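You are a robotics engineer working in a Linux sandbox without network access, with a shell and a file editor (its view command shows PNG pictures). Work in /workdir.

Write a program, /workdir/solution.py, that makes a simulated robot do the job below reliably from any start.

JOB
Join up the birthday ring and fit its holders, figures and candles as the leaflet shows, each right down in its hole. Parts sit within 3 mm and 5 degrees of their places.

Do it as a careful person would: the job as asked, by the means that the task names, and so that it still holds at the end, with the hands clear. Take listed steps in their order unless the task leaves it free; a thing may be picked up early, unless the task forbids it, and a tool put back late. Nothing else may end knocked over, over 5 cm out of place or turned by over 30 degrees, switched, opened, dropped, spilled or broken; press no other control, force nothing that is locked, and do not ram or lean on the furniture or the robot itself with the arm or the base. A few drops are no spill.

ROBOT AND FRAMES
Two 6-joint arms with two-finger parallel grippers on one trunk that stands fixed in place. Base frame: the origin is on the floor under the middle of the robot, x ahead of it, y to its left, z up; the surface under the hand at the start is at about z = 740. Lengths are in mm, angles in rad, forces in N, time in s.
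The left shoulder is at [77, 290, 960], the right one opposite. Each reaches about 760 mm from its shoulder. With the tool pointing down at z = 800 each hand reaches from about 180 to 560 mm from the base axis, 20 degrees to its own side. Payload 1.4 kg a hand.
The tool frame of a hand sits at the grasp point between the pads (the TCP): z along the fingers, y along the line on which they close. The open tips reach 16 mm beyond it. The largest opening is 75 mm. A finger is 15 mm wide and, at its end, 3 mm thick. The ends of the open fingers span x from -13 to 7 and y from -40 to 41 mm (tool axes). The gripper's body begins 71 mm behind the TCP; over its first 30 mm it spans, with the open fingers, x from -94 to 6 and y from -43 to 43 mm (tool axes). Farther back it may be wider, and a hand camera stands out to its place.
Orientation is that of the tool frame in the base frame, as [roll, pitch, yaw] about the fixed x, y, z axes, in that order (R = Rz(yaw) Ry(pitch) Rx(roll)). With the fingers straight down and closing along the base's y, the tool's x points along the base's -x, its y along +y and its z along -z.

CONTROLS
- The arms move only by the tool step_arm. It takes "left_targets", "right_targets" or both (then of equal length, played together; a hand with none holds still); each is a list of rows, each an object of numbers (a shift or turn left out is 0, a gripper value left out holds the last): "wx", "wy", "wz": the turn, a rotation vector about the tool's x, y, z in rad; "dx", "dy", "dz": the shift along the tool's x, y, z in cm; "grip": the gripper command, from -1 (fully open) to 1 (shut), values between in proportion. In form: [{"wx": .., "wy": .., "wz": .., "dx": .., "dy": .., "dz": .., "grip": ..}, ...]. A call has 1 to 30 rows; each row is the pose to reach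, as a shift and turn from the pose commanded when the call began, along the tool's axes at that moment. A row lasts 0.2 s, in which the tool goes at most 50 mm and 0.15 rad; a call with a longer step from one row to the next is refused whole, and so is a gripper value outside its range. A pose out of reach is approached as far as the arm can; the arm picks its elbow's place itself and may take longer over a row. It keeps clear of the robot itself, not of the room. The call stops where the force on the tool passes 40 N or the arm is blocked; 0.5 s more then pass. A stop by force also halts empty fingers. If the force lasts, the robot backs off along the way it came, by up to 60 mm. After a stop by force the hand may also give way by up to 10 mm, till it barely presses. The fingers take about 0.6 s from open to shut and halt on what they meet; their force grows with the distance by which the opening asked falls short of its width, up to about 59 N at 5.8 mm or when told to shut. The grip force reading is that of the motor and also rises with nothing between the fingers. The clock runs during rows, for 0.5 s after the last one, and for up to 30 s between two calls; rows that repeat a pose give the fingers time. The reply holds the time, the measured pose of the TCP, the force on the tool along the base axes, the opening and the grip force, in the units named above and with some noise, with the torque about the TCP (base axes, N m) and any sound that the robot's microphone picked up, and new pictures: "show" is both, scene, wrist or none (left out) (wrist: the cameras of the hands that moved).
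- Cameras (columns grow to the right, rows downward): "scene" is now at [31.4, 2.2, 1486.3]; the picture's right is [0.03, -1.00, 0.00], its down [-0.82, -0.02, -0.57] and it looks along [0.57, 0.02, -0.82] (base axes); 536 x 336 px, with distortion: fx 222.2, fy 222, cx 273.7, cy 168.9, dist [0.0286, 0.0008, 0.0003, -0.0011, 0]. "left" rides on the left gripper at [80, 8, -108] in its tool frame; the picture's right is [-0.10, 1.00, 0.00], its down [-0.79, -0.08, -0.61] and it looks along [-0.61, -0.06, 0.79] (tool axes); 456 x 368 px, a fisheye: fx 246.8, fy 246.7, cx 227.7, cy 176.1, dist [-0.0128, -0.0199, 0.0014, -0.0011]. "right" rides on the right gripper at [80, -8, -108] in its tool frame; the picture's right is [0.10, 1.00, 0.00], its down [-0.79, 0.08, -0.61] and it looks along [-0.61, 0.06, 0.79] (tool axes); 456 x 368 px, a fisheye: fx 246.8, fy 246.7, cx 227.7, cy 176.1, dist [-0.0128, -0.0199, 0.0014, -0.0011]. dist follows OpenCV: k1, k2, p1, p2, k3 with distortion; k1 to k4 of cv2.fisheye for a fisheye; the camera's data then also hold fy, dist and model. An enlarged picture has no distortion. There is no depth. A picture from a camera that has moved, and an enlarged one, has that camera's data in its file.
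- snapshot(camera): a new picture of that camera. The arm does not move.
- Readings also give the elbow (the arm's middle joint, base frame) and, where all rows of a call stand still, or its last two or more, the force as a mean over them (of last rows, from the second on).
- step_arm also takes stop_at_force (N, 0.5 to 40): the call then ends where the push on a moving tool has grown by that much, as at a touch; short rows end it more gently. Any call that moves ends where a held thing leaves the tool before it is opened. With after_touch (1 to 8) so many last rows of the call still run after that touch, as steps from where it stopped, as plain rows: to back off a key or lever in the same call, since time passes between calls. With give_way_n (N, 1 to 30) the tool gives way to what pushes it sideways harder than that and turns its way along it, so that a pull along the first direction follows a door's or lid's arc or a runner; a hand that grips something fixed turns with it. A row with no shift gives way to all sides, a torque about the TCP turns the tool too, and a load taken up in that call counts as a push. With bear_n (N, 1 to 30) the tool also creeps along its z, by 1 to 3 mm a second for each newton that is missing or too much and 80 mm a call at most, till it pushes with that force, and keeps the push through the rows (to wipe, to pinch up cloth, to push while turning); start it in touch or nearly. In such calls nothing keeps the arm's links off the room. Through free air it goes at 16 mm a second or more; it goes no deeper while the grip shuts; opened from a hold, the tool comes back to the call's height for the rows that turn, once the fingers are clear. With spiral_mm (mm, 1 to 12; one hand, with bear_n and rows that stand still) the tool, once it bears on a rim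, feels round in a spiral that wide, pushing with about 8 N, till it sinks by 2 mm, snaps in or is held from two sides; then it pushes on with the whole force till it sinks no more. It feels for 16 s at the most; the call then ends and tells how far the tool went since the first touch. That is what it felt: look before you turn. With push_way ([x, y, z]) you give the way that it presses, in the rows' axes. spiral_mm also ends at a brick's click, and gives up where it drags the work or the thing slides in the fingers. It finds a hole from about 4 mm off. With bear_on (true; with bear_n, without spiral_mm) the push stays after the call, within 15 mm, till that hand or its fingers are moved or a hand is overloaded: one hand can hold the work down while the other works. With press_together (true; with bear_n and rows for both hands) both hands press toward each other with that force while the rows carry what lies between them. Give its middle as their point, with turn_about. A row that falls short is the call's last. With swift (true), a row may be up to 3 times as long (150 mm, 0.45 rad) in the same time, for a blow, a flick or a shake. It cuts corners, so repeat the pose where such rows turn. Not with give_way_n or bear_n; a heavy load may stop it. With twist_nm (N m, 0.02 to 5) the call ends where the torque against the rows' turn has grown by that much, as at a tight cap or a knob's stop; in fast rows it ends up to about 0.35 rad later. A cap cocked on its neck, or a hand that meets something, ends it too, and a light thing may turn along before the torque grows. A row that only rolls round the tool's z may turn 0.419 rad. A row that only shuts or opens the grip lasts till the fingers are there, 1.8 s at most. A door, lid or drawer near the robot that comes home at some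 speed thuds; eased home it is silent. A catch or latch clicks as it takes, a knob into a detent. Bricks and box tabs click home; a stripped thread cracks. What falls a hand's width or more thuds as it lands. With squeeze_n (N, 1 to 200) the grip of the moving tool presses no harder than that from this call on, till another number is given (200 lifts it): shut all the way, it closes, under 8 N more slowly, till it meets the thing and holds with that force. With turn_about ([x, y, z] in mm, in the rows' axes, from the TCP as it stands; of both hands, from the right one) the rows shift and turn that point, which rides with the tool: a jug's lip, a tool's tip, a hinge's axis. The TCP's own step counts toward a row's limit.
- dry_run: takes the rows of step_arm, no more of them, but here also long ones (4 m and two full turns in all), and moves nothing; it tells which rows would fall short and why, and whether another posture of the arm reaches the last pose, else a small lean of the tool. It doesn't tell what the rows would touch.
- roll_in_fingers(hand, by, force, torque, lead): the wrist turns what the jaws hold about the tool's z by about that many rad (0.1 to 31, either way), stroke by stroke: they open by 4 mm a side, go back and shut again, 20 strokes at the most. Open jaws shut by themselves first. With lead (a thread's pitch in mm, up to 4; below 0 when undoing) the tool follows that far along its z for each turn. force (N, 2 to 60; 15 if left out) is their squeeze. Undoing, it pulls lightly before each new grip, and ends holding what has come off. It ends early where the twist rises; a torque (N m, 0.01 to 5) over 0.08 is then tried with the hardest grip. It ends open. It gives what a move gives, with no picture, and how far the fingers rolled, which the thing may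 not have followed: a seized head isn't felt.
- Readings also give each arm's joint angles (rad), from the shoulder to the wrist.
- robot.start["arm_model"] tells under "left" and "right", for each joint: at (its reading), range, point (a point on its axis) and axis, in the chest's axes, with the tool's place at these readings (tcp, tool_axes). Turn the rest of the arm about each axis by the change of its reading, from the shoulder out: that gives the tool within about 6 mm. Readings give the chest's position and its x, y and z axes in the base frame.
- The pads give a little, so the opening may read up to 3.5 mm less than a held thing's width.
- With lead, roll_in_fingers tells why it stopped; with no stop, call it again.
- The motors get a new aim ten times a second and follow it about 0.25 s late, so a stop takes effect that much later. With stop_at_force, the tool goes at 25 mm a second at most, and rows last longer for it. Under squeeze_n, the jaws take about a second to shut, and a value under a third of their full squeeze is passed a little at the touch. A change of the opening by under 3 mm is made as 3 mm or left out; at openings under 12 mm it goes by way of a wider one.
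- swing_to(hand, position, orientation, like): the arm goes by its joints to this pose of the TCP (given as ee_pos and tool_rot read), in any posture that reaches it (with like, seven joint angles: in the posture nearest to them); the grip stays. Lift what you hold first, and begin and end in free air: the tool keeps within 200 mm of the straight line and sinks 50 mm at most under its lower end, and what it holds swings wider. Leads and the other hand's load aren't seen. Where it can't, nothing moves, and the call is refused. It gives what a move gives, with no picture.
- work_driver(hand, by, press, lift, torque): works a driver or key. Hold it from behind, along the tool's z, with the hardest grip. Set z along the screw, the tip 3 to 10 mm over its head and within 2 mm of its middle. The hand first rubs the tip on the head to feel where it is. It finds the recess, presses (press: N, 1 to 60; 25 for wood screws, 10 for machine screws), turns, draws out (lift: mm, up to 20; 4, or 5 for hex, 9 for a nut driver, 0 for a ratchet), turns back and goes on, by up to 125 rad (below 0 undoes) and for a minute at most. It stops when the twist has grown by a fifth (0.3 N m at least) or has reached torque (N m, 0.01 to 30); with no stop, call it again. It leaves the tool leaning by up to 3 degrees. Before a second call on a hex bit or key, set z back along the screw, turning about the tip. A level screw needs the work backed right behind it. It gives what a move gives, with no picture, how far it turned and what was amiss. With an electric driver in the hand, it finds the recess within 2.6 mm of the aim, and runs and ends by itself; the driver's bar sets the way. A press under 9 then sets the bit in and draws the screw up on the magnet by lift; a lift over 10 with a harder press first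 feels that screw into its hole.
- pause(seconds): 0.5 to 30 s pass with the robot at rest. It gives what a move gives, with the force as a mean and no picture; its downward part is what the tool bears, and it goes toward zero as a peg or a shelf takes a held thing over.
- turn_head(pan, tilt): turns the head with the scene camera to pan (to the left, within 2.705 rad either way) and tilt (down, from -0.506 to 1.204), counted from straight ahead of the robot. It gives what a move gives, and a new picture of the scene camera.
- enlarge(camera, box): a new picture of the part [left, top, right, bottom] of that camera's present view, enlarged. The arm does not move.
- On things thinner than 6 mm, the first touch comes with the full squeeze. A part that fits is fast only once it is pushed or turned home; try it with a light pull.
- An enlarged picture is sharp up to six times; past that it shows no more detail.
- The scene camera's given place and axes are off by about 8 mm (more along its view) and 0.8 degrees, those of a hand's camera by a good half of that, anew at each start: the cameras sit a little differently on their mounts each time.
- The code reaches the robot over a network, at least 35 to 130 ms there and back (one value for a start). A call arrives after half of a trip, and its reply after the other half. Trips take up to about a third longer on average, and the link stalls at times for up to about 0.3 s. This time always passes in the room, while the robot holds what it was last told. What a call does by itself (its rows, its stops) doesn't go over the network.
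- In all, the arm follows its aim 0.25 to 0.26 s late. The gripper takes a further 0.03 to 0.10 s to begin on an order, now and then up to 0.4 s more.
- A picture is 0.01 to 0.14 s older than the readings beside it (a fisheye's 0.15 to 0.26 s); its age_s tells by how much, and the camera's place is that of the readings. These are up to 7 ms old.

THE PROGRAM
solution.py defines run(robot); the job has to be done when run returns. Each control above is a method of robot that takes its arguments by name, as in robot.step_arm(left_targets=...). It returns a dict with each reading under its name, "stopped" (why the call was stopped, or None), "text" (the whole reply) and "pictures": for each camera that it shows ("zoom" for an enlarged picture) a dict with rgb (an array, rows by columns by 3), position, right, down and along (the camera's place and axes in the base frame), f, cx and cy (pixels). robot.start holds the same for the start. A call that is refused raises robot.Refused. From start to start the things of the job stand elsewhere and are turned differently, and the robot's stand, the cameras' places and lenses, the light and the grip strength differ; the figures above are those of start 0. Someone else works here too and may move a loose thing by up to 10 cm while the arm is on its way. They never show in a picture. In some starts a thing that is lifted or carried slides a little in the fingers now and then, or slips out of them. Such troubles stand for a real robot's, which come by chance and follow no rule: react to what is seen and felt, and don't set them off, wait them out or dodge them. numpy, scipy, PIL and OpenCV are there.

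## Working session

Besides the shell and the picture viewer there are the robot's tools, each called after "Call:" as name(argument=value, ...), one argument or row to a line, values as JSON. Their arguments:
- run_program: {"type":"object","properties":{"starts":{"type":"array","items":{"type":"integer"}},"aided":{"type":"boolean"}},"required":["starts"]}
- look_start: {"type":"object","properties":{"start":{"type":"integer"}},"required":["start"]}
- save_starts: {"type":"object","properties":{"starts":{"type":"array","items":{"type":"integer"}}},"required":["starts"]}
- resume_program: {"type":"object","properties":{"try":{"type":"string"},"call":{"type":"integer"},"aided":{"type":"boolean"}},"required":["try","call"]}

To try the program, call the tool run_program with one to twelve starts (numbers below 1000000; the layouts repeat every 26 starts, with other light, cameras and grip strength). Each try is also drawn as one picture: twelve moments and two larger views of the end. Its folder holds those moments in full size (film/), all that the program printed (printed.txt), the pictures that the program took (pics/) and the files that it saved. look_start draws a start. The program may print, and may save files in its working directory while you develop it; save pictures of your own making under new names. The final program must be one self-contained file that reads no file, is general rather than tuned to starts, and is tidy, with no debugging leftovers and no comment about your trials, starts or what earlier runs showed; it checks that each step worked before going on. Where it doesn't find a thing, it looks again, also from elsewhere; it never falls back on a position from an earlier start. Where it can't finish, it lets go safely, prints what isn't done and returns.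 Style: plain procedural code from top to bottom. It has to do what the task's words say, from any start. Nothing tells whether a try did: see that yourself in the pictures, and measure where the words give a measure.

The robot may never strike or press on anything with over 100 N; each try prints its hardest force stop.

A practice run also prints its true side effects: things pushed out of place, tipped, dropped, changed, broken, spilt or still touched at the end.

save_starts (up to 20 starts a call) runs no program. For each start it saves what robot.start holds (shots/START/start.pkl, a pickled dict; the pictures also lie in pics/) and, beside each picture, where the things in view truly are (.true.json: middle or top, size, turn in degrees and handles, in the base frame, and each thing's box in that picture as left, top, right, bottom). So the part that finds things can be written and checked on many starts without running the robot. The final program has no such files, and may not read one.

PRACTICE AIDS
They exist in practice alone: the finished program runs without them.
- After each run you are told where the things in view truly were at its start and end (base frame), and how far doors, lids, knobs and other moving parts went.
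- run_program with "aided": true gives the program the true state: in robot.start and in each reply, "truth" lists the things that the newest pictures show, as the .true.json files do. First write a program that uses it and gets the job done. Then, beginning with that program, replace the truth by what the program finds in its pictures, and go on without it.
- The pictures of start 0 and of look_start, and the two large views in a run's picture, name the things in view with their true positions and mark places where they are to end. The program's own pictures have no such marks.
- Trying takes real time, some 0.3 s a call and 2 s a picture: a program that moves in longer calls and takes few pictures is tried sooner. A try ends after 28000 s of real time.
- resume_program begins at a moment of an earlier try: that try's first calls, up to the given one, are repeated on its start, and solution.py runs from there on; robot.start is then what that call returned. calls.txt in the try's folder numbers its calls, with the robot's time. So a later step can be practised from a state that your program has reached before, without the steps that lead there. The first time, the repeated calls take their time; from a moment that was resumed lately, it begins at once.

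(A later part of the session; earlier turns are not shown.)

```bash
cd /workdir && cat src/p2_survey.py src/p3_arms.py
```

```text
# ---------------------------------------------------------------- finding things
# A thing is a dict: kind, pose, and the pose's covariance as "error".

# Least and greatest hue, least saturation, and least brightness relative to the picture's median.
TINTS = {"blue": (180, 235, 0.2, 0.6), "orange": (24, 66, 0.2, 1.15), "pink": (280, 368, 0.05, 1.15),
         "toadstool": (345, 371, 0.4, 0.4), "fir": (90, 160, 0.25, 0.2), "pear": (40, 66, 0.45, 0.6),
         "candle": (28, 64, 0.2, 0.6), "holder": (27, 72, 0.15, 0.4), "board": (4, 27, 0.24, 0.4)}
# The stretch of a turned part's axis that shows its tint.
TINTED = {"toadstool": (42, 52), "fir": (24, 58), "pear": (20, 48), "candle": (24, 74), "holder": (8, 22)}
# Heights at which a part's lowest point can come to rest.
LEVELS = np.r_[TABLE_Z, BOARD_Z + np.array([0, 8, 11.7, 15.6, 20])]
GOOD_MATCH = 0.55


def tint_mask(view, kind):
    if "hsv" not in view:
        view["hsv"] = cv2.cvtColor(np.maximum(view["image"], 0), cv2.COLOR_RGB2HSV)
        view["hsv"][..., 2] /= np.median(view["hsv"][..., 2][view["hsv"][..., 2] > 1])
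    hue, saturation, value = np.moveaxis(view["hsv"], -1, 0)
    low, high, pale, dark = TINTS[kind]
    mask = ((hue - low) % 360 < high - low) & (saturation > pale) & (value > dark)
    if kind == "pink":
        mask |= (saturation < 0.13) & (value > 1.35)
    return mask.astype(np.float32)


def tint_spots(kind):
    if kind in TINTED:
        return np.c_[np.zeros((7, 2)), np.linspace(*TINTED[kind], 7)]
    return np.vstack([np.c_[arc((0, 0), radius, -55, 55, 10), np.full(10, RING_HEIGHT)] for radius in (73, 107)])


def quality(view, mask, kind, pose, found, others):
    """How well edges and tint bear out a fitted pose, from 0 to 1."""
    spots = apply(pose, tint_spots(kind))
    spots = spots[unhidden(spots, view["pose"][:3, 3], others) & in_picture(view, project(view, spots))]
    if len(spots) < 3:
        return 0.0
    return found * min(1.0, 0.4 + sample(mask, project(view, spots)[None]).mean())


def on_board(points):
    """Points in the board's frame, and their distance from its rim (below 0 inside)."""
    local = apply(inverse(state["board"]), points)
    return local, (np.abs(local[..., :2]) - state["board size"] / 2).max(-1)


def ground_gap(points):
    """Signed distance of points from the table and the board."""
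    points = np.asarray(points, float)
    return np.minimum(points[..., 2] - TABLE_Z, np.maximum(on_board(points)[1], points[..., 2] - BOARD_Z))


def thing_gap(points, things):
    """Signed distance of points from the nearest of the things; far things are left out."""
    gap = np.full(len(points), 50.0)
    for thing in things:
        near = np.linalg.norm(points - middle(thing["kind"], thing["pose"]), axis=1) < SHAPES[thing["kind"]]["reach"] + 25
        if near.any():
            gap[near] = np.minimum(gap[near], distance(thing["kind"], thing["pose"], points[near]))
    return gap


def skin_of(thing):
    return apply(thing["pose"], SHAPES[thing["kind"]]["skin"])


def settled(view, kind, pose, others):
    """Slides a pose along the line of sight to the lowest level at which it is clear of all else."""
    eye, centre = view["pose"][:3, 3], middle(kind, pose)
    lowest = apply(pose, SHAPES[kind]["skin"])[:, 2].min()
    for level in LEVELS:
        moved = shift(*(eye - centre) * (level - lowest) / (eye[2] - centre[2])) @ pose
        skin = apply(moved, SHAPES[kind]["skin"])
        if min(ground_gap(skin).min(), thing_gap(skin, others).min()) > -2.2:
            return moved
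    return None


def search_spots(view, mask, kind, known):
    """Points that cover the tinted patches near the board which no small known part explains."""
    shape = SHAPES[kind]
    scale = view["f"] / (view["pose"][2, 3] - BOARD_Z)
    cell = int(scale * (12 if kind in PROFILES else 24))
    share = cv2.blur(mask, (cell // 2, cell // 2))[::cell // 2, ::cell // 2]
    v, u = np.nonzero(share > 0.5)
    pixels = np.c_[u, v][np.argsort(-share[v, u], kind="stable")] * (cell // 2)
    points = on_level(view, pixels, BOARD_Z + (15 if kind in PROFILES else shape["height"]))
    local, outside = on_board(points)
    wanted = (outside < 200) & (local[:, 0] < state["board size"][0] / 2 + shape["reach"])
    wanted &= local[:, 0] > -state["board size"][0] / 2 - 50
    small = [dict(thing, halo=2.5) for thing in known if thing["kind"] in PROFILES]
    pixels = pixels[wanted][unhidden(points[wanted], view["pose"][:3, 3], small)]
    spots = []
    for pixel in pixels:
        if all(np.abs(pixel - spot).max() > cell for spot in spots):
            spots.append(pixel)
    return spots, 1.3 * cell


def search(view, kind, tilts, known):
    """Seeks a kind anywhere in the view, resting at one of the tilts. Gives (quality, pose), best first."""
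    shape = SHAPES[kind]
    mask = tint_mask(view, kind)
    spots, reach = search_spots(view, mask, kind, known)
    turns = np.arange(0, 360, 420 / shape["reach"])
    attitudes = [resting_pose(kind, (0, 0, BOARD_Z), tilt, yaw) for tilt in tilts
                 for yaw in ([0] if kind in PROFILES and tilt % 180 == 0 else turns)]
    hits = []
    for spot in spots:
        tried = []
        for attitude in attitudes:
            anchor = apply(attitude, tint_spots(kind).mean(0))
            pose = shift(*on_level(view, spot, anchor[2]) - anchor) @ attitude
            if kind in PROFILES:
                points, ways = outline(view, kind, pose, spacing=2.0)
            else:
                points, ways = flat_edges(kind, apply(inverse(pose), view["pose"][:3, 3]), 8.0)
            if len(points) > 12:
                tint = mask, project(view, apply(pose, tint_spots(kind)))
                tried += [(score, offset, pose) for score, offset
                          in best_shifts(view, *edge_pixels(view, pose, points, ways), reach, 1, tint)]
        hits += sorted(tried, key=lambda hit: -hit[0])[:3]
    results = []
    for _, offset, pose in sorted(hits, key=lambda hit: -hit[0])[:8 + 5 * COUNTS[kind]]:
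        error = spread(*((8, 6, 8, 12) if kind in PIECES else (1, 3, 8, 1) if lean(pose) < 1 else (8, 12, 8, 1)))
        pose = shifted_in_view(view, kind, pose, offset, spread(1, 1, 1, 0.01))
        if kind in PROFILES:
            pose = settled(view, kind, pose, [thing for thing in known if thing["kind"] not in PROFILES])
        if pose is not None:
            pose, _, found = refine(view, kind, pose, pose, error, known, 5)
            if kind in PIECES and 0.4 < found < 0.9:
                pose, _, found = refine(view, kind, pose, pose, error, known, 8)
            results.append((quality(view, mask, kind, pose, found, known), pose))
    return sorted(results, key=lambda result: -result[0])


def sighted(view, kind, pose):
    """A thing as one view places it: less sure along the line of sight than across it."""
    error = spread(0.4 if kind in PIECES else 1.5 if lean(pose) < 8 else 8, 0.4 if kind in PIECES else 8, 1, 1)
    ray = unit(middle(kind, pose) - view["pose"][:3, 3])
    error[3:, 3:] += np.outer(ray, ray) * (0 if kind in PIECES else 2.0) ** 2
    return {"kind": kind, "pose": pose, "error": error}


def of_kind(kind, things=None):
    return [thing for thing in (state["things"] if things is None else things) if thing["kind"] == kind]


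def is_new(kind, pose, things):
    """Whether a pose is not just another sight of one of the things."""
    apart = [np.linalg.norm(middle(kind, pose) - middle(kind, thing["pose"])) for thing in of_kind(kind, things)]
    return all(gap > (11 if kind == "candle" else 20) for gap in apart)


def confirm(view, kind, pose, others):
    """The thing, if the view shows one at about that pose."""
    error = spread(3, 2, 4, 3) if kind in PIECES else spread(1.5 if lean(pose) < 8 else 6, 6, 3, 0.5)
    pose, _, found = measure(view, kind, pose, error, others, 5)
    if quality(view, tint_mask(view, kind), kind, pose, found, others) < GOOD_MATCH:
        return None
    return sighted(view, kind, pose)


def seats(kind, things=None):
    """Where the leaflet puts parts of this kind, given where the parts that take them are."""
    if kind in PIECES:
        return [blue["pose"] @ turn("z", 120 * PIECES.index(kind)) for blue in of_kind("blue", things)]
    if kind == "candle":
        holders = [holder for holder in of_kind("holder", things) if is_seated(holder, things)]
        return [holder["pose"] @ shift(0, 0, 25 - PEG_LENGTH[kind]) for holder in holders]
    depth = shift(RING_RADIUS, 0, RING_HEIGHT - PEG_LENGTH[kind])
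    return [piece["pose"] @ turn("z", angle) @ depth for name in PIECES for piece in of_kind(name, things)
            for angle in ((-40, 40) if kind == "holder" else (0,) * (FIGURE_OF[name] == kind))]


def joint_errors(pose, other, ends=(-60, 60)):
    """How far a piece's knob and socket lie from where they would lie at the other pose."""
    points = [apply(turn("z", end), (RING_RADIUS, 10.45, RING_HEIGHT / 2)) for end in ends]
    return apply(pose, points) - apply(other, points)


def sits_at(kind, pose, seat):
    if kind in PIECES:
        errors = joint_errors(pose, seat)
        return np.linalg.norm(errors[:, :2], axis=1).max() < 12 and np.abs(errors[:, 2]).max() < 4
    error = pose[:3, 3] - seat[:3, 3]
    return np.hypot(error[0], error[1]) < 3.2 and abs(error[2]) < 4 and lean(inverse(seat) @ pose) < 7


def is_seated(thing, things=None):
    return any(sits_at(thing["kind"], thing["pose"], seat) for seat in seats(thing["kind"], things))


def place_in_rack(view, thing, others):
    """Measures a part anew if it stands in a rack or lies on one."""
    racks = [other for other in others if other["kind"] in RACKS]
    for hole in (rack["pose"] @ shift(0, y, 0) for rack in racks for y in RACKS[rack["kind"]]):
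        if np.linalg.norm(hole[:3, 3] - thing["pose"][:3, 3]) < 12 and lean(thing["pose"]) < 12:
            thing.update(confirm(view, thing["kind"], hole, others) or {})
    if thing_gap(skin_of(thing), racks).min() < -4:
        pose = settled(view, thing["kind"], thing["pose"], racks)
        thing["pose"] = thing["pose"] if pose is None else pose


def find_rack(view, kind, things):
    """A rack, sought under the parts that may stand in it. Gives a list that holds it, or an empty one."""
    family = ("candle",) if kind == "candle rack" else FIGURE_OF.values()
    feet = [thing["pose"][:2, 3] for thing in things if thing["kind"] in family and lean(thing["pose"]) < 12]
    poses = [frame(state["board"][:3, :3], (*foot, BOARD_Z)) @ shift(0, -y, 0) for foot in feet for y in RACKS[kind]]
    fits = [measure(view, kind, pose, spread(0.1, 2, 4, 0.1), things, 6) for pose in poses]
    pose, _, found = max(fits, key=lambda fit: fit[2], default=(None, None, 0))
    return [sighted(view, kind, pose)] if found > GOOD_MATCH else []


def take_stock(view, expected):
    """All things that the view shows: those expected first, then those in their seats, then the rest."""
    things = [thing for thing in expected if thing["kind"] in RACKS or thing is state["held"]]
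    for rank, (kind, count) in enumerate(COUNTS.items()):
        later = [thing for thing in expected if thing["kind"] in list(COUNTS)[rank + 1:]]
        for pose in [thing["pose"] for thing in of_kind(kind, expected)] + seats(kind, things + later):
            thing = is_new(kind, pose, things) and confirm(view, kind, pose, things + later)
            if thing and len(of_kind(kind, things)) < count and is_new(kind, thing["pose"], things):
                things.append(thing)
        tilts = RESTING_TILTS.get(kind, [0])
        for some in (tilts[:1], tilts[1:]):
            if some and len(of_kind(kind, things)) < count:
                for score, pose in search(view, kind, some, things):
                    if score > GOOD_MATCH and len(of_kind(kind, things)) < count and is_new(kind, pose, things):
                        things.append(sighted(view, kind, pose))
    for kind in RACKS:
        things += [] if of_kind(kind, things) else find_rack(view, kind, things)
    for thing in things:
        if thing["kind"] in PROFILES and thing is not state["held"]:
            place_in_rack(view, thing, [other for other in things if other is not thing])
    return things


def find_board(view):
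    """Sets the board's pose and size, and the stretch behind it where the leaflet stands."""
    grid = np.stack(np.meshgrid(np.arange(100, 800, 2.0), np.arange(-450, 900, 2.0), [BOARD_Z]), -1)[:, :, 0]
    brown = (sample(tint_mask(view, "board"), project(view, grid)) > 0.5).astype(np.uint8)
    brown = cv2.morphologyEx(brown, cv2.MORPH_OPEN, np.ones((11, 11)))
    rims = cv2.findContours(brown, cv2.RETR_EXTERNAL, cv2.CHAIN_APPROX_SIMPLE)[0]
    if not rims:
        return False
    rim = max(rims, key=cv2.contourArea)[:, 0]
    centre, size, angle = cv2.minAreaRect(grid[rim[:, 1], rim[:, 0], :2].astype(np.float32))
    state["board"] = shift(*centre, BOARD_Z) @ turn("z", (angle + 45) % 90 - 45)
    state["board size"] = np.sort(size) + 2.0
    behind = np.stack(np.meshgrid(state["board size"][0] / 2 + np.arange(30, 90, 2.0), np.arange(-500, 500, 5.0), [0]),
                      -1)[:, :, 0]
    hsv = sample(view["hsv"], project(view, apply(state["board"], behind)))
    white = behind[((hsv[..., 1] < 0.2) & (hsv[..., 2] > 1.3)).mean(1) > 0.3, 0, 1]
    state["leaflet"] = (white.min() - 10, white.max() + 10) if len(white) else (-500, 500)
    return True


def head_correction(view, pieces):
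    """The correction of the head camera's pose that lays the pieces flat on the board."""
    sights = []
    for piece in pieces:
        pose = refine(view, piece["kind"], piece["pose"], piece["pose"], spread(10, 5, 30, 30))[0]
        sights.append(inverse(view["pose"]) @ pose @ shift(74, 0, 0))

    def errors(step):
        poses = [nudge(view["pose"], step) @ sight for sight in sights]
        flat = np.array([np.r_[pose[:2, 2] / 0.005, (pose[2, 3] - BOARD_Z) / 0.7] for pose in poses])
        return np.r_[step / np.r_[[0.014] * 3, 8, 8, 10], (flat / (1 + (flat ** 2).sum(1)[:, None] / soft) ** 0.4).ravel()]

    step = np.zeros(6)
    for soft in (3000, 100, 9):
        step = least_squares(errors, step, x_scale=[0.01] * 3 + [5] * 3).x
    return nudge(view["pose"], step) @ inverse(view["pose"])


# ---------------------------------------------------------------- the arms
# Joint angles are in degrees. An arm's "fit" holds what its readings leave out: six joint offsets,
# the sag of four joints for each N m, and the shift of the shoulder. Its "drift" is the rest of the
# error near the place where its camera last looked.

SIDES = {"left": 1, "right": -1}
JOINT_AXES = "zyyyxz"
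LINKS = np.array([(20, 0, 0), (0, 0, 264), (-60, 0, 245), (0, 0, 74), (0, 0, 0), (44, 0, 166.25)])
JOINT_LIMITS = np.array([(-140, -88, 22, -87.5, -87.5, -117.5), (140, 118, 174.5, 87.5, 87.5, 117.5)])
USUAL_FIT = np.array([0, -1.5, -1, 0, 0, 0, 0.25, 0.25, 0.8, 1.0, 0, 0, 0])
FIT_SPREAD = np.array([1.5, 2.5, 2.5, 2.5, 2, 2, 0.15, 0.2, 0.7, 1.0, 10, 10, 4])
JOINT_PLAY = spread(0.3, 0.3, 1.5, 1.0)


def shoulder(hand):
    return np.array([60.0, 300.0 * SIDES[hand], 960.0])


def joint_frames(hand, angles):
    """A frame at each joint, and last the tool's."""
    poses = [shift(*shoulder(hand))]
    for axis, angle, link in zip(JOINT_AXES, angles, LINKS):
        poses.append(poses[-1] @ turn(axis, angle) @ shift(*link))
    return poses


def joint_angles(hand, tools):
    """The angles that reach one or many tool poses; out of reach, the elbow is straight."""
    rotation = tools[..., :3, :3]
    wrist = tools[..., :3, 3] - rotation @ LINKS[5] - shoulder(hand)
    swing = np.arctan2(wrist[..., 1], wrist[..., 0])
    c, s = np.cos(swing)[..., None], np.sin(swing)[..., None]
    ahead, aside = c * rotation[..., 0, :] + s * rotation[..., 1, :], c * rotation[..., 1, :] - s * rotation[..., 0, :]
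    pitch = np.arctan2(ahead[..., 2], rotation[..., 2, 2]) % (2 * np.pi)
    out = np.hypot(wrist[..., 0], wrist[..., 1]) - LINKS[0, 0] - LINKS[3, 2] * np.sin(pitch)
    up = wrist[..., 2] - LINKS[3, 2] * np.cos(pitch)
    upper, lower = LINKS[1, 2], np.linalg.norm(LINKS[2])
    cosine = np.clip((out ** 2 + up ** 2 - upper ** 2 - lower ** 2) / (2 * upper * lower), -1, 1)
    lift = np.arctan2(out, up) - np.arctan2(lower * np.sqrt(1 - cosine ** 2), upper + lower * cosine)
    elbow = np.arccos(cosine) - np.arctan2(LINKS[2, 0], LINKS[2, 2])
    return np.degrees(np.stack([swing, lift, elbow, pitch - lift - elbow, -np.arcsin(np.clip(aside[..., 2], -1, 1)),
                                np.arctan2(aside[..., 0], aside[..., 1])], -1))


def bending(hand, angles, fit):
    """How far the joints truly stand from their readings."""
    poses = joint_frames(hand, angles)
    at = [pose[:3, 3] for pose in poses]
    masses = np.array([1.3, 1.0, 0.45, 1.0])
    centres = np.array([(at[1] + at[2]) / 2, (at[2] + at[3]) / 2, at[4], apply(poses[6], (-44, 0, -100))])
    torques = []
    for joint in range(1, 5):
        lever = masses[joint - 1:] @ (centres[joint - 1:] - at[joint]) * 9.81e-3
        axis = poses[joint][:3, "xyz".index(JOINT_AXES[joint])]
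        torques.append(lever[0] * axis[1] - lever[1] * axis[0])
    return fit[:6] + np.r_[0, fit[6:10] * torques, 0]


def fitted_tool(hand, angles, fit):
    return shift(*fit[10:]) @ joint_frames(hand, angles + bending(hand, angles, fit))[-1]


def tool_at(hand, angles):
    """Where the tool truly is at these readings."""
    return state[hand]["drift"] @ fitted_tool(hand, angles, state[hand]["fit"])


def angles_for(hand, tool):
    """The readings at which the tool truly is at that pose, or as near as the joints allow."""
    fit = state[hand]["fit"]
    angles = true = joint_angles(hand, shift(*-fit[10:]) @ inverse(state[hand]["drift"]) @ tool)
    for _ in range(3):
        angles = true - bending(hand, angles, fit)
    return np.clip(angles, *JOINT_LIMITS)


def read_tool(hand):
    reply = state["reply"]
    return frame(Rotation.from_euler("xyz", reply[hand + "_tool_rot"]).as_matrix(), reply[hand + "_ee_pos"])


def true_tool(hand):
    return tool_at(hand, joint_angles(hand, read_tool(hand)))


def opening_of(hand):
    return state["reply"][hand + "_width"]


def pointing(heading, tilt):
    """The tool pointing down, tipped by tilt towards heading, its camera behind."""
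    return turn("z", heading) @ turn("y", 180 - tilt)


def raised(pose, height):
    return shift(0, 0, height) @ pose
```

```bash
cd /workdir && cat src/p4_plan.py
```

```text
# ---------------------------------------------------------------- planning
# A hold is a dict: "grip" (the tool's pose in the part's frame), "width" (what the fingers close on),
# "opening" (before and after) and "cost". Lower costs are better; what can't be done costs inf.

# For each turned part: height of the grip, how far the fingertips go past it, width there, cost.
GRIP_PLACES = {"holder": [(22.5, 5.5, 18.4, 0), (5, 4, 15.2, 6)],
               "toadstool": [(39.5, 9, 39, 0)],
               "fir": [(36.4, 6.5, 29.4, 0), (52, 6.5, 21.4, 1.5)],
               "pear": [(24.7, 8, 37.4, 0)],
               "candle": [(58, 14, 12, 0), (40, 12, 12, 1.5)]}
CAMERA_PLACE = (80, 0, -108)


def make_holds(kind):
    if kind in PIECES:
        places = [(turn("z", angle) @ shift(RING_RADIUS, 0, 12) @ turn("z", way), 7, 47, (angle / 30) ** 2)
                  for angle in range(-45, 46, 15) for way in (-90, 90)]
        tilts = range(-30, 46, 5)
    else:
        places = [(shift(0, 0, height), *rest) for height, *rest in GRIP_PLACES[kind]]
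        tilts = [*range(-65, 66, 5), *range(-180, -70, 15), *range(75, 180, 15)]
    holds = []
    for place, depth, width, cost in places:
        for tilt in tilts:
            slant = np.radians(np.clip(np.degrees(np.arcsin(np.sin(np.radians(tilt)))), -45, 45))
            pad = 3.5 * np.sin(slant), 0, 15.7 - (depth - 5 * abs(np.sin(slant))) / np.cos(slant)
            grip = place @ pointing(0, tilt) @ inverse(shift(*pad))
            if distance(kind, np.eye(4), apply(grip, finger_skin(width))).min() > -1:
                holds += [{"grip": grip, "width": width, "opening": min(width + room, 75), "cost": cost + tight}
                          for room, tight in ((24, 0), (14, 1.5))]
    return holds


HOLDS = {kind: make_holds(kind) for kind in (*PIECES, *PROFILES)}


def spun(pose, side):
    """A turned part's pose, spun about its axis so that its y is nearest to side."""
    x = unit(np.cross(side, pose[:3, 2]))
    return frame(np.c_[x, np.cross(pose[:3, 2], x), pose[:3, 2]], pose[:3, 3])


def stances(kind, pose):
    """The poses that mean the same for this part and let the fingers close level."""
    if kind in PIECES:
        return pose[None]
    if 15 < lean(pose) < 165:
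        return np.array([spun(pose, np.cross((0, 0, way), pose[:3, 2])) for way in (-1, 1)])
    return np.array([spun(pose, turn("z", heading)[:3, 1]) for heading in range(0, 360, 12)])


def strain(hand, tools):
    """The cost of tool poses for the joints, and for the camera's angle of view."""
    fit = state[hand]["fit"]
    cost = 0
    for height, weight in ((0, 1.0), (35, 0.3)):
        angles = joint_angles(hand, shift(*-fit[10:]) @ raised(tools, height)) - bending(hand, (0, 35, 100, 25, 0, 0), fit)
        room = np.minimum(angles - JOINT_LIMITS[0], JOINT_LIMITS[1] - angles).min(-1)
        cost = cost + weight * np.where(room > 2.5, (np.maximum(18 - room, 0) / 9) ** 2, np.inf)
    tilt = np.degrees(np.arctan2(-tools[..., 2, 0], -tools[..., 2, 2]))
    cost = cost + ((tilt - 8) / 28) ** 2 + (angles[..., 4] / 50) ** 2 + (angles[..., 5] / 110) ** 2
    return np.where(np.abs(tilt) < 70, cost, np.inf)


def room_gap(points):
    """Distance of points from the table, the board, the leaflet and the bench on the right."""
    local = on_board(points)[0]
    depth, length = state["board size"] / 2
    low, high = state["leaflet"]
    leaflet = np.maximum(0.87 * (depth + 20 - local[:, 0]) + 0.5 * local[:, 2],
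                         np.maximum(low - local[:, 1], local[:, 1] - high))
    bench = np.maximum(local[:, 1] + length + 205, local[:, 2] - 230)
    return np.min([ground_gap(points), leaflet, bench], axis=0)


def clearance(tool, opening, things):
    """The gripper's distance from all else; its body counts as 5 mm larger than it is."""
    fingers = finger_skin(opening)
    points = apply(tool, np.vstack([fingers, BODY_SKIN]))
    extra = np.clip(-np.r_[fingers[:, 2], BODY_SKIN[:, 2]] / 12, 0, 5)
    gap = (room_gap(points) - extra).min()
    return gap if gap < 0 else min(gap, (thing_gap(points, things) - extra).min())


def crowding(kind, pose, tool, opening, others):
    """The cost of what stands near the gripper, or between its camera and the part."""
    gap = clearance(tool, opening, [{"kind": kind, "pose": pose}, *others])
    if gap > 1.5:
        gap = min(gap, clearance(raised(tool, 20), opening, others))
    if gap <= 1.5:
        return np.inf
    spots = apply(pose, SHAPES[kind]["skin"][::len(SHAPES[kind]["skin"]) // 12])
    seen = unhidden(spots + (0, 0, 12), apply(raised(tool, 15), CAMERA_PLACE), others).mean()
    return (max(8 - gap, 0) / 3.5) ** 2 + 8 * (1 - seen) ** 2


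def best_tool(hand, kind, poses, hold, others, limit=np.inf):
    """The cheapest way to have the part in that hold at one of the poses. Gives cost, tool pose, part pose."""
    tools = poses @ hold["grip"]
    costs = strain(hand, tools)
    best = limit, None, None
    for i in np.argsort(costs):
        if costs[i] >= best[0] - 0.2:
            break
        cost = costs[i] + crowding(kind, poses[i], tools[i], hold["opening"], others)
        if cost < best[0]:
            best = cost, tools[i], poses[i]
    return best if best[1] is not None else (np.inf, None, None)


def others_than(*things):
    return [other for other in state["things"] if not any(other is thing for thing in things)]


def plan_move(thing, goals, others, limit=np.inf):
    """The cheapest hand and hold that take a thing to one of the goals, or None."""
    kind, holds = thing["kind"], HOLDS[thing["kind"]]
    grips = np.array([hold["grip"] for hold in holds])
    starts, ends = stances(kind, thing["pose"]), np.vstack([stances(kind, goal) for goal in goals])
    options = []
    for hand in SIDES:
        pick, put = (strain(hand, poses[:, None] @ grips).min(0) for poses in (starts, ends))
        extra = 0.5 * (hand != state["busy hand"]) + thing.get("failures", {}).get(hand, 0)
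        options += [(pick[i] + put[i] + hold["cost"] + extra, put[i], hold["cost"] + extra, hand, hold)
                    for i, hold in enumerate(holds)]
    plan = None
    for hope, least_put, extra, hand, hold in sorted(options, key=lambda option: option[0]):
        if hope >= limit - 0.3:
            break
        pick, tool, _ = best_tool(hand, kind, starts, hold, others, limit - extra - least_put)
        if tool is not None:
            put, _, goal = best_tool(hand, kind, ends, hold, others, limit - extra - pick)
            if goal is not None:
                limit = pick + put + extra
                plan = {"cost": limit, "thing": thing, "hand": hand, "hold": hold, "tool": tool, "goal": goal}
    return plan


def ring_room(pose):
    """Points that cover the ring whose blue piece has that pose."""
    return apply(pose, np.vstack([np.c_[arc((0, 0), radius, 0, 355, 72), np.full(72, 8)] for radius in (66, 90, 113)]))


def ring_fits(pose, things, margin):
    points = ring_room(pose)
    return on_board(points)[1].max() < 8 - margin and thing_gap(points, things).min() > 3 + margin


def blue_goals(blue):
    """Poses for the blue piece that leave room for the ring, nearest to the board's free middle first."""
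    small = [thing for thing in others_than(blue) if thing["kind"] not in PIECES]
    racks = [thing for thing in small if thing["kind"] in RACKS]
    yaw = bearing(state["board"][:3, 0])
    grid = sorted(((x, y) for x in range(-30, 31, 15) for y in range(-100, 201, 15)), key=lambda at: np.hypot(at[0] + 15, at[1]))
    for things in (small, racks):
        poses = [shift(*apply(state["board"], (x, y, 0))) @ turn("z", yaw + angle) for x, y in grid for angle in (0, -30, 30)]
        poses = [pose for pose in poses if ring_fits(pose, things, 20) and not in_the_way(blue, pose)]
        if poses:
            return poses[:9]
    return []


def in_the_way(thing, goal, margin=6):
    """The loose things that lie where the thing is to go."""
    return [other for other in others_than(thing) if other["kind"] not in RACKS and not is_done(other)
            and distance(thing["kind"], goal, skin_of(other)).min() < margin]


def resting_places(thing, tilts):
    """Free places on the board outside the ring; for each a list of poses in which the thing can lie there."""
    kind, others = thing["kind"], others_than(thing)
    depth, length = state["board size"] / 2
    points = apply(state["board"], [(x, y, 8) for x in np.arange(30 - depth, depth - 29, 20)
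                                    for y in np.arange(30 - length, length - 29, 20)])
    ring = np.vstack([ring_room(blue["pose"]) for blue in of_kind("blue", others)] + [np.zeros((1, 3))])
    ring_gap = np.linalg.norm(points[:, None] - ring, axis=2).min(1)
    free = np.min([thing_gap(points, others), ring_gap, 10 - on_board(points)[1]], axis=0)
    wish = (380, 440) if kind in PIECES else (340, 20)
    costs = np.linalg.norm(points[:, :2] - wish, axis=1) / 100 + np.maximum(45 - free, 0) / 6
    places, taken = [], []
    for point in points[np.argsort(costs)]:
        if len(places) < 6 and all(np.linalg.norm(point - other) > 45 for other in taken):
            poses = [resting_pose(kind, (*point[:2], BOARD_Z), tilt, yaw) for tilt in tilts
                     for yaw in ([0] if kind in PROFILES and tilt % 180 == 0 else range(0, 360, 30))]
            poses = [pose for pose in poses if on_board(middle(kind, pose))[1] < -SHAPES[kind]["reach"] / 2
                     and thing_gap(apply(pose, SHAPES[kind]["skin"]), others).min() > 15
                     and distance(kind, pose, ring).min() > 15]
            if poses:
                taken.append(point)
                places.append(poses)
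    return places


def plan_detour(thing, goals):
    """A move to a resting place from which the thing reaches a goal, or at least lies more upright."""
    kind, others = thing["kind"], others_than(thing)
    tilts = RESTING_TILTS.get(kind, [0])
    for tilt in tilts:
        plans = []
        for poses in resting_places(thing, [tilt]):
            for pose in poses:
                first = plan_move(thing, [pose], others)
                second = first and (plan_move({"kind": kind, "pose": pose}, goals, others) if goals else {"cost": 0})
                if second or (first and tilt < lean(thing["pose"]) - 20):
                    plans.append(dict(first, cost=first["cost"] + (second["cost"] if second else 50), rest=True))
            if any(plan["cost"] < 12 for plan in plans):
                break
        if plans:
            return min(plans, key=lambda plan: plan["cost"])
    return None


def chord_error(orange, blue):
    """How much too long the gap is that the pink piece has to span."""
    knob, socket = (apply(turn("z", end), (RING_RADIUS, 10.45, 0)) for end in (60, -60))
    return np.linalg.norm(apply(orange, knob) - apply(blue, socket)) - np.linalg.norm(knob - socket)


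def is_done(thing):
    """Whether a part is where the leaflet wants it."""
    kind, pose = thing["kind"], thing["pose"]
    if thing is state["held"] or kind in RACKS:
        return False
    if kind == "blue":
        return lean(pose) < 2.5 and ring_fits(pose, [rack for rack in state["things"] if rack["kind"] in RACKS], 0)
    if kind not in PIECES:
        return is_seated(thing)
    if not is_seated(thing) or not is_done(of_kind("blue")[0]):
        return False
    blue = of_kind("blue")[0]["pose"]
    joint = joint_errors(pose, seats(kind)[0], (-60,) if kind == "orange" else (60,))
    closed = kind == "pink" or abs(chord_error(pose, blue)) < 1.1 or any(is_done(pink) for pink in of_kind("pink"))
    return np.linalg.norm(joint) < 3.5 and closed


def open_seats(kind):
    """The empty seats for a kind, those that are hardest to reach first."""
    filled = [thing["pose"] for thing in of_kind(kind) if is_done(thing)]
    empty = [seat for seat in seats(kind) if not any(sits_at(kind, pose, seat) for pose in filled)]
    return sorted(empty, key=lambda seat: -np.linalg.norm(seat[:2, 3] - (60, -150)))


def missing_steps():
    """The kinds that are not all in place, in the leaflet's order."""
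    return [kind for kind in (*PIECES, "holder", *FIGURE_OF.values(), "candle")
            if sum(is_done(thing) for thing in of_kind(kind)) < COUNTS[kind]]


def plan_step(kind):
    """The next move that brings a part of this kind to its place, or None."""
    loose = [thing for thing in of_kind(kind) if not is_done(thing)]
    if not loose:
        return None
    targets = [blue_goals(loose[0])] if kind == "blue" else [[seat] for seat in open_seats(kind)]
    for goals in filter(None, targets):
        obstacles = [other for other in in_the_way(loose[0], goals[0]) if other["kind"] != kind]
        if obstacles:
            return plan_detour(obstacles[0], [])
        plan = None
        for thing in loose:
            plan = plan_move(thing, goals, others_than(thing), plan["cost"] if plan else np.inf) or plan
        if plan is None or plan["cost"] > 20:
            detours = [plan_detour(thing, goals) for thing in loose if thing.get("detours", 0) < 3]
            plan = min(filter(None, [plan, *detours]), key=lambda plan: plan["cost"], default=None)
        if plan:
            return plan
    return None
```

```bash
cd /workdir && cat src/p5_robot.py
```

```text
# ---------------------------------------------------------------- moving
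# A step that goes wrong raises RuntimeError; the main loop then takes stock and goes on from there.

PARKING = {"left": (88, -3, 93, 80, 0, 0), "right": (-42, -3, 93, 80, 0, 0)}
# A tremble of about the joints' dead band, in degrees, lets them settle free of their friction.
TREMBLE = np.array([0.2, 0.5, -0.4, 0.4, 0.3, 0.3])


def call(name, **arguments):
    reply = getattr(state["robot"], name)(**arguments)
    if "left_ee_pos" in reply:
        state["reply"] = reply
    return reply


def commanded(hand):
    """The joint readings that the present command aims at."""
    return joint_angles(hand, state[hand]["command"]) + state[hand]["lag"]


def play(hand, path):
    """Takes the arm through a list of joint angles, one row each."""
    arm = state[hand]
    for first in range(0, len(path), 30):
        poses = [joint_frames(hand, angles)[-1] for angles in path[first:first + 30]]
        steps = [between(np.eye(4), inverse(arm["command"]) @ pose) * (1, 1, 1, 0.1, 0.1, 0.1) for pose in poses]
        rows = [dict(zip(("wx", "wy", "wz", "dx", "dy", "dz"), step.tolist())) for step in steps]
        stopped = call("step_arm", **{hand + "_targets": rows})["stopped"]
        arm["command"] = read_tool(hand) if stopped else poses[-1]
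        if stopped:
            raise RuntimeError(f"the {hand} arm was stopped: {stopped}")


def gap_between(hand, a, b):
    """The turn (degrees) and the shift of the tool between two sets of joint angles."""
    step = between(joint_frames(hand, a)[-1], joint_frames(hand, b)[-1])
    return np.degrees(np.linalg.norm(step[:3])), np.linalg.norm(step[3:])


def settle(hand, path, gain):
    """Plays a path, trembles at its end, and learns by gain how far the arm rests from its command."""
    arm = state[hand]
    sizes = np.r_[np.full(len(path) - 1, 1.6), np.linspace(1.7, 0.4, 10), 0]
    rows = np.vstack([path, [path[-1]] * 10]) - arm["lag"]
    play(hand, rows + np.outer(sizes * (-1) ** np.arange(len(rows)), TREMBLE))
    arm["lag"] = arm["lag"] + gain * (joint_angles(hand, read_tool(hand)) - path[-1])


def ease(hand, tool, pace=6.0, gain=0.4):
    """A short, exact move, at pace mm a row. The gain is 0 where it may end in touch."""
    start, end = commanded(hand), angles_for(hand, tool)
    angle, length = gap_between(hand, start, end)
    settle(hand, np.linspace(start, end, int(max(length / pace, angle / 2)) + 2)[1:], gain)


def smooth_leg(hand, marks):
    """Rows along a line of joint angles that start and end gently."""
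    gaps = np.array([gap_between(hand, a, b) for a, b in zip(marks, marks[1:])])
    times = np.r_[0, np.cumsum((gaps / (5.2, 36)).max(1) + 1e-6)]
    count = int(times[-1] + 2.5)
    speeds = np.minimum(1, np.minimum(np.arange(count) + 0.5, count - np.arange(count) - 0.5) / 1.5)
    moments = np.cumsum(speeds) / speeds.sum() * times[-1]
    return list(np.array([np.interp(moments, times, joint) for joint in np.transpose(marks)]).T)


def free_passage(hand, angles):
    """Whether the gripper and what it holds are well clear of all else at these angles."""
    tool, held = tool_at(hand, angles), state["held"] if hand == state["busy hand"] else None
    others = others_than(held)
    if held is not None:
        skin = apply(tool @ held["in hand"], SHAPES[held["kind"]]["skin"])
        if min(room_gap(skin).min(), thing_gap(skin, others).min()) < 14:
            return False
    return clearance(tool, opening_of(hand), others) > 14


def column(hand, tool, top):
    """Joint angles from a tool pose straight up to the height top."""
    rise = max(top - tool[2, 3], 0)
    return [angles_for(hand, raised(tool, height)) for height in np.linspace(0, rise, int(rise / 20) + 2)]


def travel(hand, tool):
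    """Up, across as low as is safe, and down to a tool pose in free air."""
    arm = state[hand]
    arm["drift"] = np.eye(4)
    start = tool_at(hand, commanded(hand))
    for top in np.arange(min(start[2, 3], tool[2, 3]), 1060, 15):
        up, down = column(hand, start, top), column(hand, tool, top)[::-1]
        angle, length = gap_between(hand, up[-1], down[0])
        across = np.linspace(up[-1], down[0], int(max(length / 14, angle / 5, np.ptp([up[-1], down[0]], axis=0).max() / 6)) + 2)
        if all(free_passage(hand, angles) for angles in across[np.argsort(np.arange(len(across)) % 4)]):
            break
    path = [row for leg in (up, across, down) if np.ptp(leg, axis=0).max() > 0.05 for row in smooth_leg(hand, leg)]
    play(hand, [angles - arm["lag"] for angles in path])
    settle(hand, [down[-1]], 0.8 if state["held"] is not None else 0.5)


def park(hand):
    """Lifts the hand and takes it out of the head camera's view and of the other arm's way."""
    arm, pose = state[hand], joint_frames(hand, PARKING[hand])[-1]
    arm["drift"] = np.eye(4)
    if np.linalg.norm(read_tool(hand)[:3, 3] - pose[:3, 3]) < 30:
        return
    start = tool_at(hand, commanded(hand))
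    if start[2, 3] < 940:
        play(hand, smooth_leg(hand, column(hand, start, 990)))
    marks = np.linspace(commanded(hand), PARKING[hand], 20)
    play(hand, smooth_leg(hand, marks))
    call("swing_to", hand=hand, position=pose[:3, 3].tolist(),
         orientation=Rotation.from_matrix(pose[:3, :3]).as_euler("xyz").tolist())
    arm["command"], arm["lag"] = pose, np.zeros(6)


def open_to(hand, opening):
    if abs(opening_of(hand) - opening) > 3:
        call("step_arm", **{hand + "_targets": [{"grip": float(np.clip(1 - opening / 37.5, -1, 1))}]})


# ---------------------------------------------------------------- looking

HEAD_AIM = {"pan": 0.3, "tilt": 1.0}
WORK_AREA = (150, -420), (720, 820)
# The outer edge of a finger on the camera's side, as (y from the pad, z).
FINGER_EDGE = np.array([(0, 15.7), (2.2, 15.7), (3.2, 14.5), (7.6, -11), (20.4, -42)])


def as_view(picture):
    axes = Rotation.from_matrix(np.transpose([picture["right"], picture["down"], picture["along"]]))
    return {"image": cv2.GaussianBlur(np.asarray(picture["rgb"], np.float32), (0, 0), 0.7), "f": picture["f"],
            "centre": np.array([picture["cx"], picture["cy"]]), "pose": frame(axes.as_matrix(), picture["position"])}


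def enlarged(camera, low, high):
    return as_view(call("enlarge", camera=camera, box=np.r_[low, high].astype(int).tolist())["pictures"]["zoom"])


def head_view():
    """A sharp picture of the work area, joined from enlarged ones."""
    whole = as_view(call("turn_head", **HEAD_AIM)["pictures"]["scene"])
    (near, right), (far, left) = WORK_AREA
    pixels = project(whole, [(x, y, BOARD_Z) for x in np.linspace(near, far, 20) for y in np.linspace(right, left, 40)])
    size = np.array(whole["image"].shape[1::-1])
    pixels = np.clip(pixels, 1, size - 2)
    tile = np.array([116, 73])
    views = [enlarged("scene", pixels.min(0), pixels.max(0))]
    for top in np.arange(pixels[:, 1].min(), pixels[:, 1].max() - 20, tile[1] - 6):
        band = pixels[(pixels[:, 1] > top + 8) & (pixels[:, 1] < top + tile[1] - 8), 0]
        count = int(np.ceil((np.ptp(band) - 20) / (tile[0] - 6)))
        for centre in (band.min() + band.max()) / 2 + (np.arange(count) - (count - 1) / 2) * (tile[0] - 6):
            low = np.clip((centre - tile[0] / 2, top), 0, size - tile)
            views.append(enlarged("scene", low, low + tile))
    return mosaic(views)


def survey():
    """Parks the arms and maps all things anew with the head camera."""
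    for hand in sorted(SIDES, key=lambda hand: hand != state["busy hand"]):
        park(hand)
    view = head_view()
    expected = state["things"]
    if state["held"] is not None:
        state["held"]["pose"] = true_tool(state["busy hand"]) @ state["held"]["in hand"]
    if "head" not in state:
        if not find_board(view):
            raise RuntimeError("the board is not in sight")
        best = [(kind, *result) for kind in PIECES for result in search(view, kind, [0], [])[:1]]
        expected = [sighted(view, kind, pose) for kind, score, pose in best if score > 0.75]
        state["head"] = head_correction(view, expected)
        find_board(dict(view, pose=state["head"] @ view["pose"]))
        for piece in expected:
            piece["pose"] = shifted_to_level(state["head"] @ view["pose"], state["head"] @ piece["pose"])
    view["pose"] = state["head"] @ view["pose"]
    state["things"] = take_stock(view, expected)


def shifted_to_level(camera, pose):
    eye, point = camera[:3, 3], apply(pose, (74, 0, 0))
    return shift(*(eye - point) * (BOARD_Z - point[2]) / (eye[2] - point[2])) @ pose


def hand_view(hand, points=None):
    """A picture of the hand's camera, enlarged to the points, or else a wide one."""
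    arm = state[hand]
    lens = arm["lens"]
    low, high = lens["centre"] - 150, lens["centre"] + 150
    if points is not None:
        local = apply(inverse(true_tool(hand) @ arm["mount"]), points)
        radius = np.hypot(local[:, 0], local[:, 1]) + 1e-6
        offsets = lens["f"] * local[:, :2] * (np.arctan2(radius, local[:, 2]) / radius)[:, None]
        offsets = offsets[np.linalg.norm(offsets, axis=1) < 205]
        if len(offsets):
            centre = lens["centre"] + (offsets.min(0) + offsets.max(0)) / 2
            half = np.maximum(np.ptp(offsets, axis=0) / 2 + 8, 38)
            low, high = centre - half, centre + half
    view = enlarged(hand, np.maximum(low, 0), np.minimum(high, lens["image"].shape[1::-1]))
    view["angles"] = joint_angles(hand, view["pose"] @ inverse(arm["given mount"]))
    aim_view(hand, view)
    return view


def aim_view(hand, view):
    tool = tool_at(hand, view["angles"])
    view["pose"], view["gripper"] = tool @ state[hand]["mount"], (tool, opening_of(hand))


def fit_mount(hand, view):
    """Finds from the open fingers in a view where the camera truly sits on the gripper."""
    arm = state[hand]
    line, way = along_loop(FINGER_EDGE, 0.7)
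    count = int(np.linalg.norm(np.diff(FINGER_EDGE, axis=0), axis=1).sum() / 0.7)
    line, way = line[:count] + (opening_of(hand) / 2, 0), way[:count]
    to_camera = inverse(arm["given mount"])
    points = apply(to_camera, np.vstack([np.c_[np.full(count, 6.5), line * (side, 1)] for side in (-1, 1)]))
    ways = np.vstack([np.c_[np.zeros(count), way * (side, 1)] for side in (-1, 1)]) @ to_camera[:3, :3].T
    plain = dict(view, pose=np.eye(4))
    fits = []
    for _, offset in best_shifts(plain, *edge_pixels(plain, np.eye(4), points, ways), view["f"] / 10, 4):
        start = shift(*offset * points[:, 2].mean() / view["f"], 0)
        fits.append(fit_edges(plain, start, points, ways, np.eye(4), spread(0.5, 0.5, 5, 5), (10, 8, 6, 4, 3, 2, 2)))
    pose, _, found = max(fits, key=lambda fit: fit[2])
    if found > arm["mount found"]:
        arm["mount"], arm["mount found"] = arm["given mount"] @ inverse(pose), found
        aim_view(hand, view)


def locate(hand, view, thing, reach=8.0):
    """Measures a thing in a hand's view, and shares the surprise between its pose and the arm's errors."""
    arm, kind, pose = state[hand], thing["kind"], thing["pose"]
    fitted = fitted_tool(hand, view["angles"], arm["fit"])
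    slopes = np.transpose([between(pose, fitted_tool(hand, view["angles"], arm["fit"] + step) @ inverse(fitted) @ pose)
                           for step in 0.01 * np.eye(len(USUAL_FIT))]) / 0.01
    arm_error = slopes @ arm["fit error"] @ slopes.T + JOINT_PLAY
    error = arm_error + thing["error"]
    reach += min(2.5 * np.sqrt(np.diag(error)[3:].max()), 30)
    seen, information, found = measure(view, kind, pose, 4 * error, others_than(thing), reach)
    if found < GOOD_MATCH:
        return False
    miss = between(seen, pose)
    weight = information @ np.linalg.inv(np.eye(6) + error @ information)
    trust = min(1.0, (15 / max(miss @ weight @ miss, 1e-9)) ** 2)
    thing["pose"] = nudge(seen, trust * arm_error @ weight @ miss)
    tool = thing["pose"] @ inverse(seen) @ view["gripper"][0]
    if np.allclose(arm["drift"], np.eye(4)):
        gain = trust * arm["fit error"] @ slopes.T @ weight
        arm["fit"] = arm["fit"] + gain @ miss
        arm["fit error"] = arm["fit error"] - gain @ slopes @ arm["fit error"]
    arm["drift"] = tool @ inverse(fitted_tool(hand, view["angles"], arm["fit"]))
    aim_view(hand, view)
    return True


def relocate(view, thing, error, reach):
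    """Measures a thing in a view whose pose is taken as true."""
    pose, _, found = measure(view, thing["kind"], thing["pose"], error, others_than(thing), reach)
    if found >= GOOD_MATCH:
        thing["pose"] = pose
    return found >= GOOD_MATCH


def lookout(hand, point, swerve=0.0, tilts=range(-20, 41, 10)):
    """A tool pose high above the things, from which the camera sees the point; None if there is none."""
    heading = bearing(point - shoulder(hand)) + swerve
    tools = np.array([shift(*point) @ pointing(heading, tilt) @ shift(90, 0, -110) for tilt in tilts])
    tools[:, 2, 3] = np.maximum(tools[:, 2, 3], 900)
    costs = strain(hand, tools)
    return tools[costs.argmin()] if np.isfinite(costs.min()) else None


def calibrate(hand):
    """Learns the arm's errors from a few wide views of things that the head camera has placed."""
    arm = state[hand]
    open_to(hand, 75)
    unique = [thing for kind in (*FIGURE_OF.values(), *PIECES) for thing in of_kind(kind)]
    figures = [thing for thing in unique if thing["kind"] in PROFILES] or unique
    centre = np.median([middle(thing["kind"], thing["pose"]) for thing in figures], axis=0)
    spots = [(centre, 0), (apply(state["board"], (0, 0, 20)), 25 * SIDES[hand]), (centre - (110, 0, 20), -25 * SIDES[hand])]
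    for tool in (lookout(hand, point, swerve) for point, swerve in spots):
        if tool is not None:
            travel(hand, tool)
            view = hand_view(hand)
            fit_mount(hand, view)
            for thing in unique + of_kind("holder") + of_kind("candle")[::2]:
                known = arm["sightings"] >= 2 or COUNTS[thing["kind"]] == 1
                if known and in_picture(view, project(view, middle(thing["kind"], thing["pose"])), 25):
                    arm["drift"] = np.eye(4)
                    aim_view(hand, view)
                    arm["sightings"] += locate(hand, view, thing, 4)
    if arm["sightings"] < 3 or arm["mount found"] < GOOD_MATCH:
        raise RuntimeError(f"the {hand} hand's camera could not be calibrated")
    arm["ready"] = True
```

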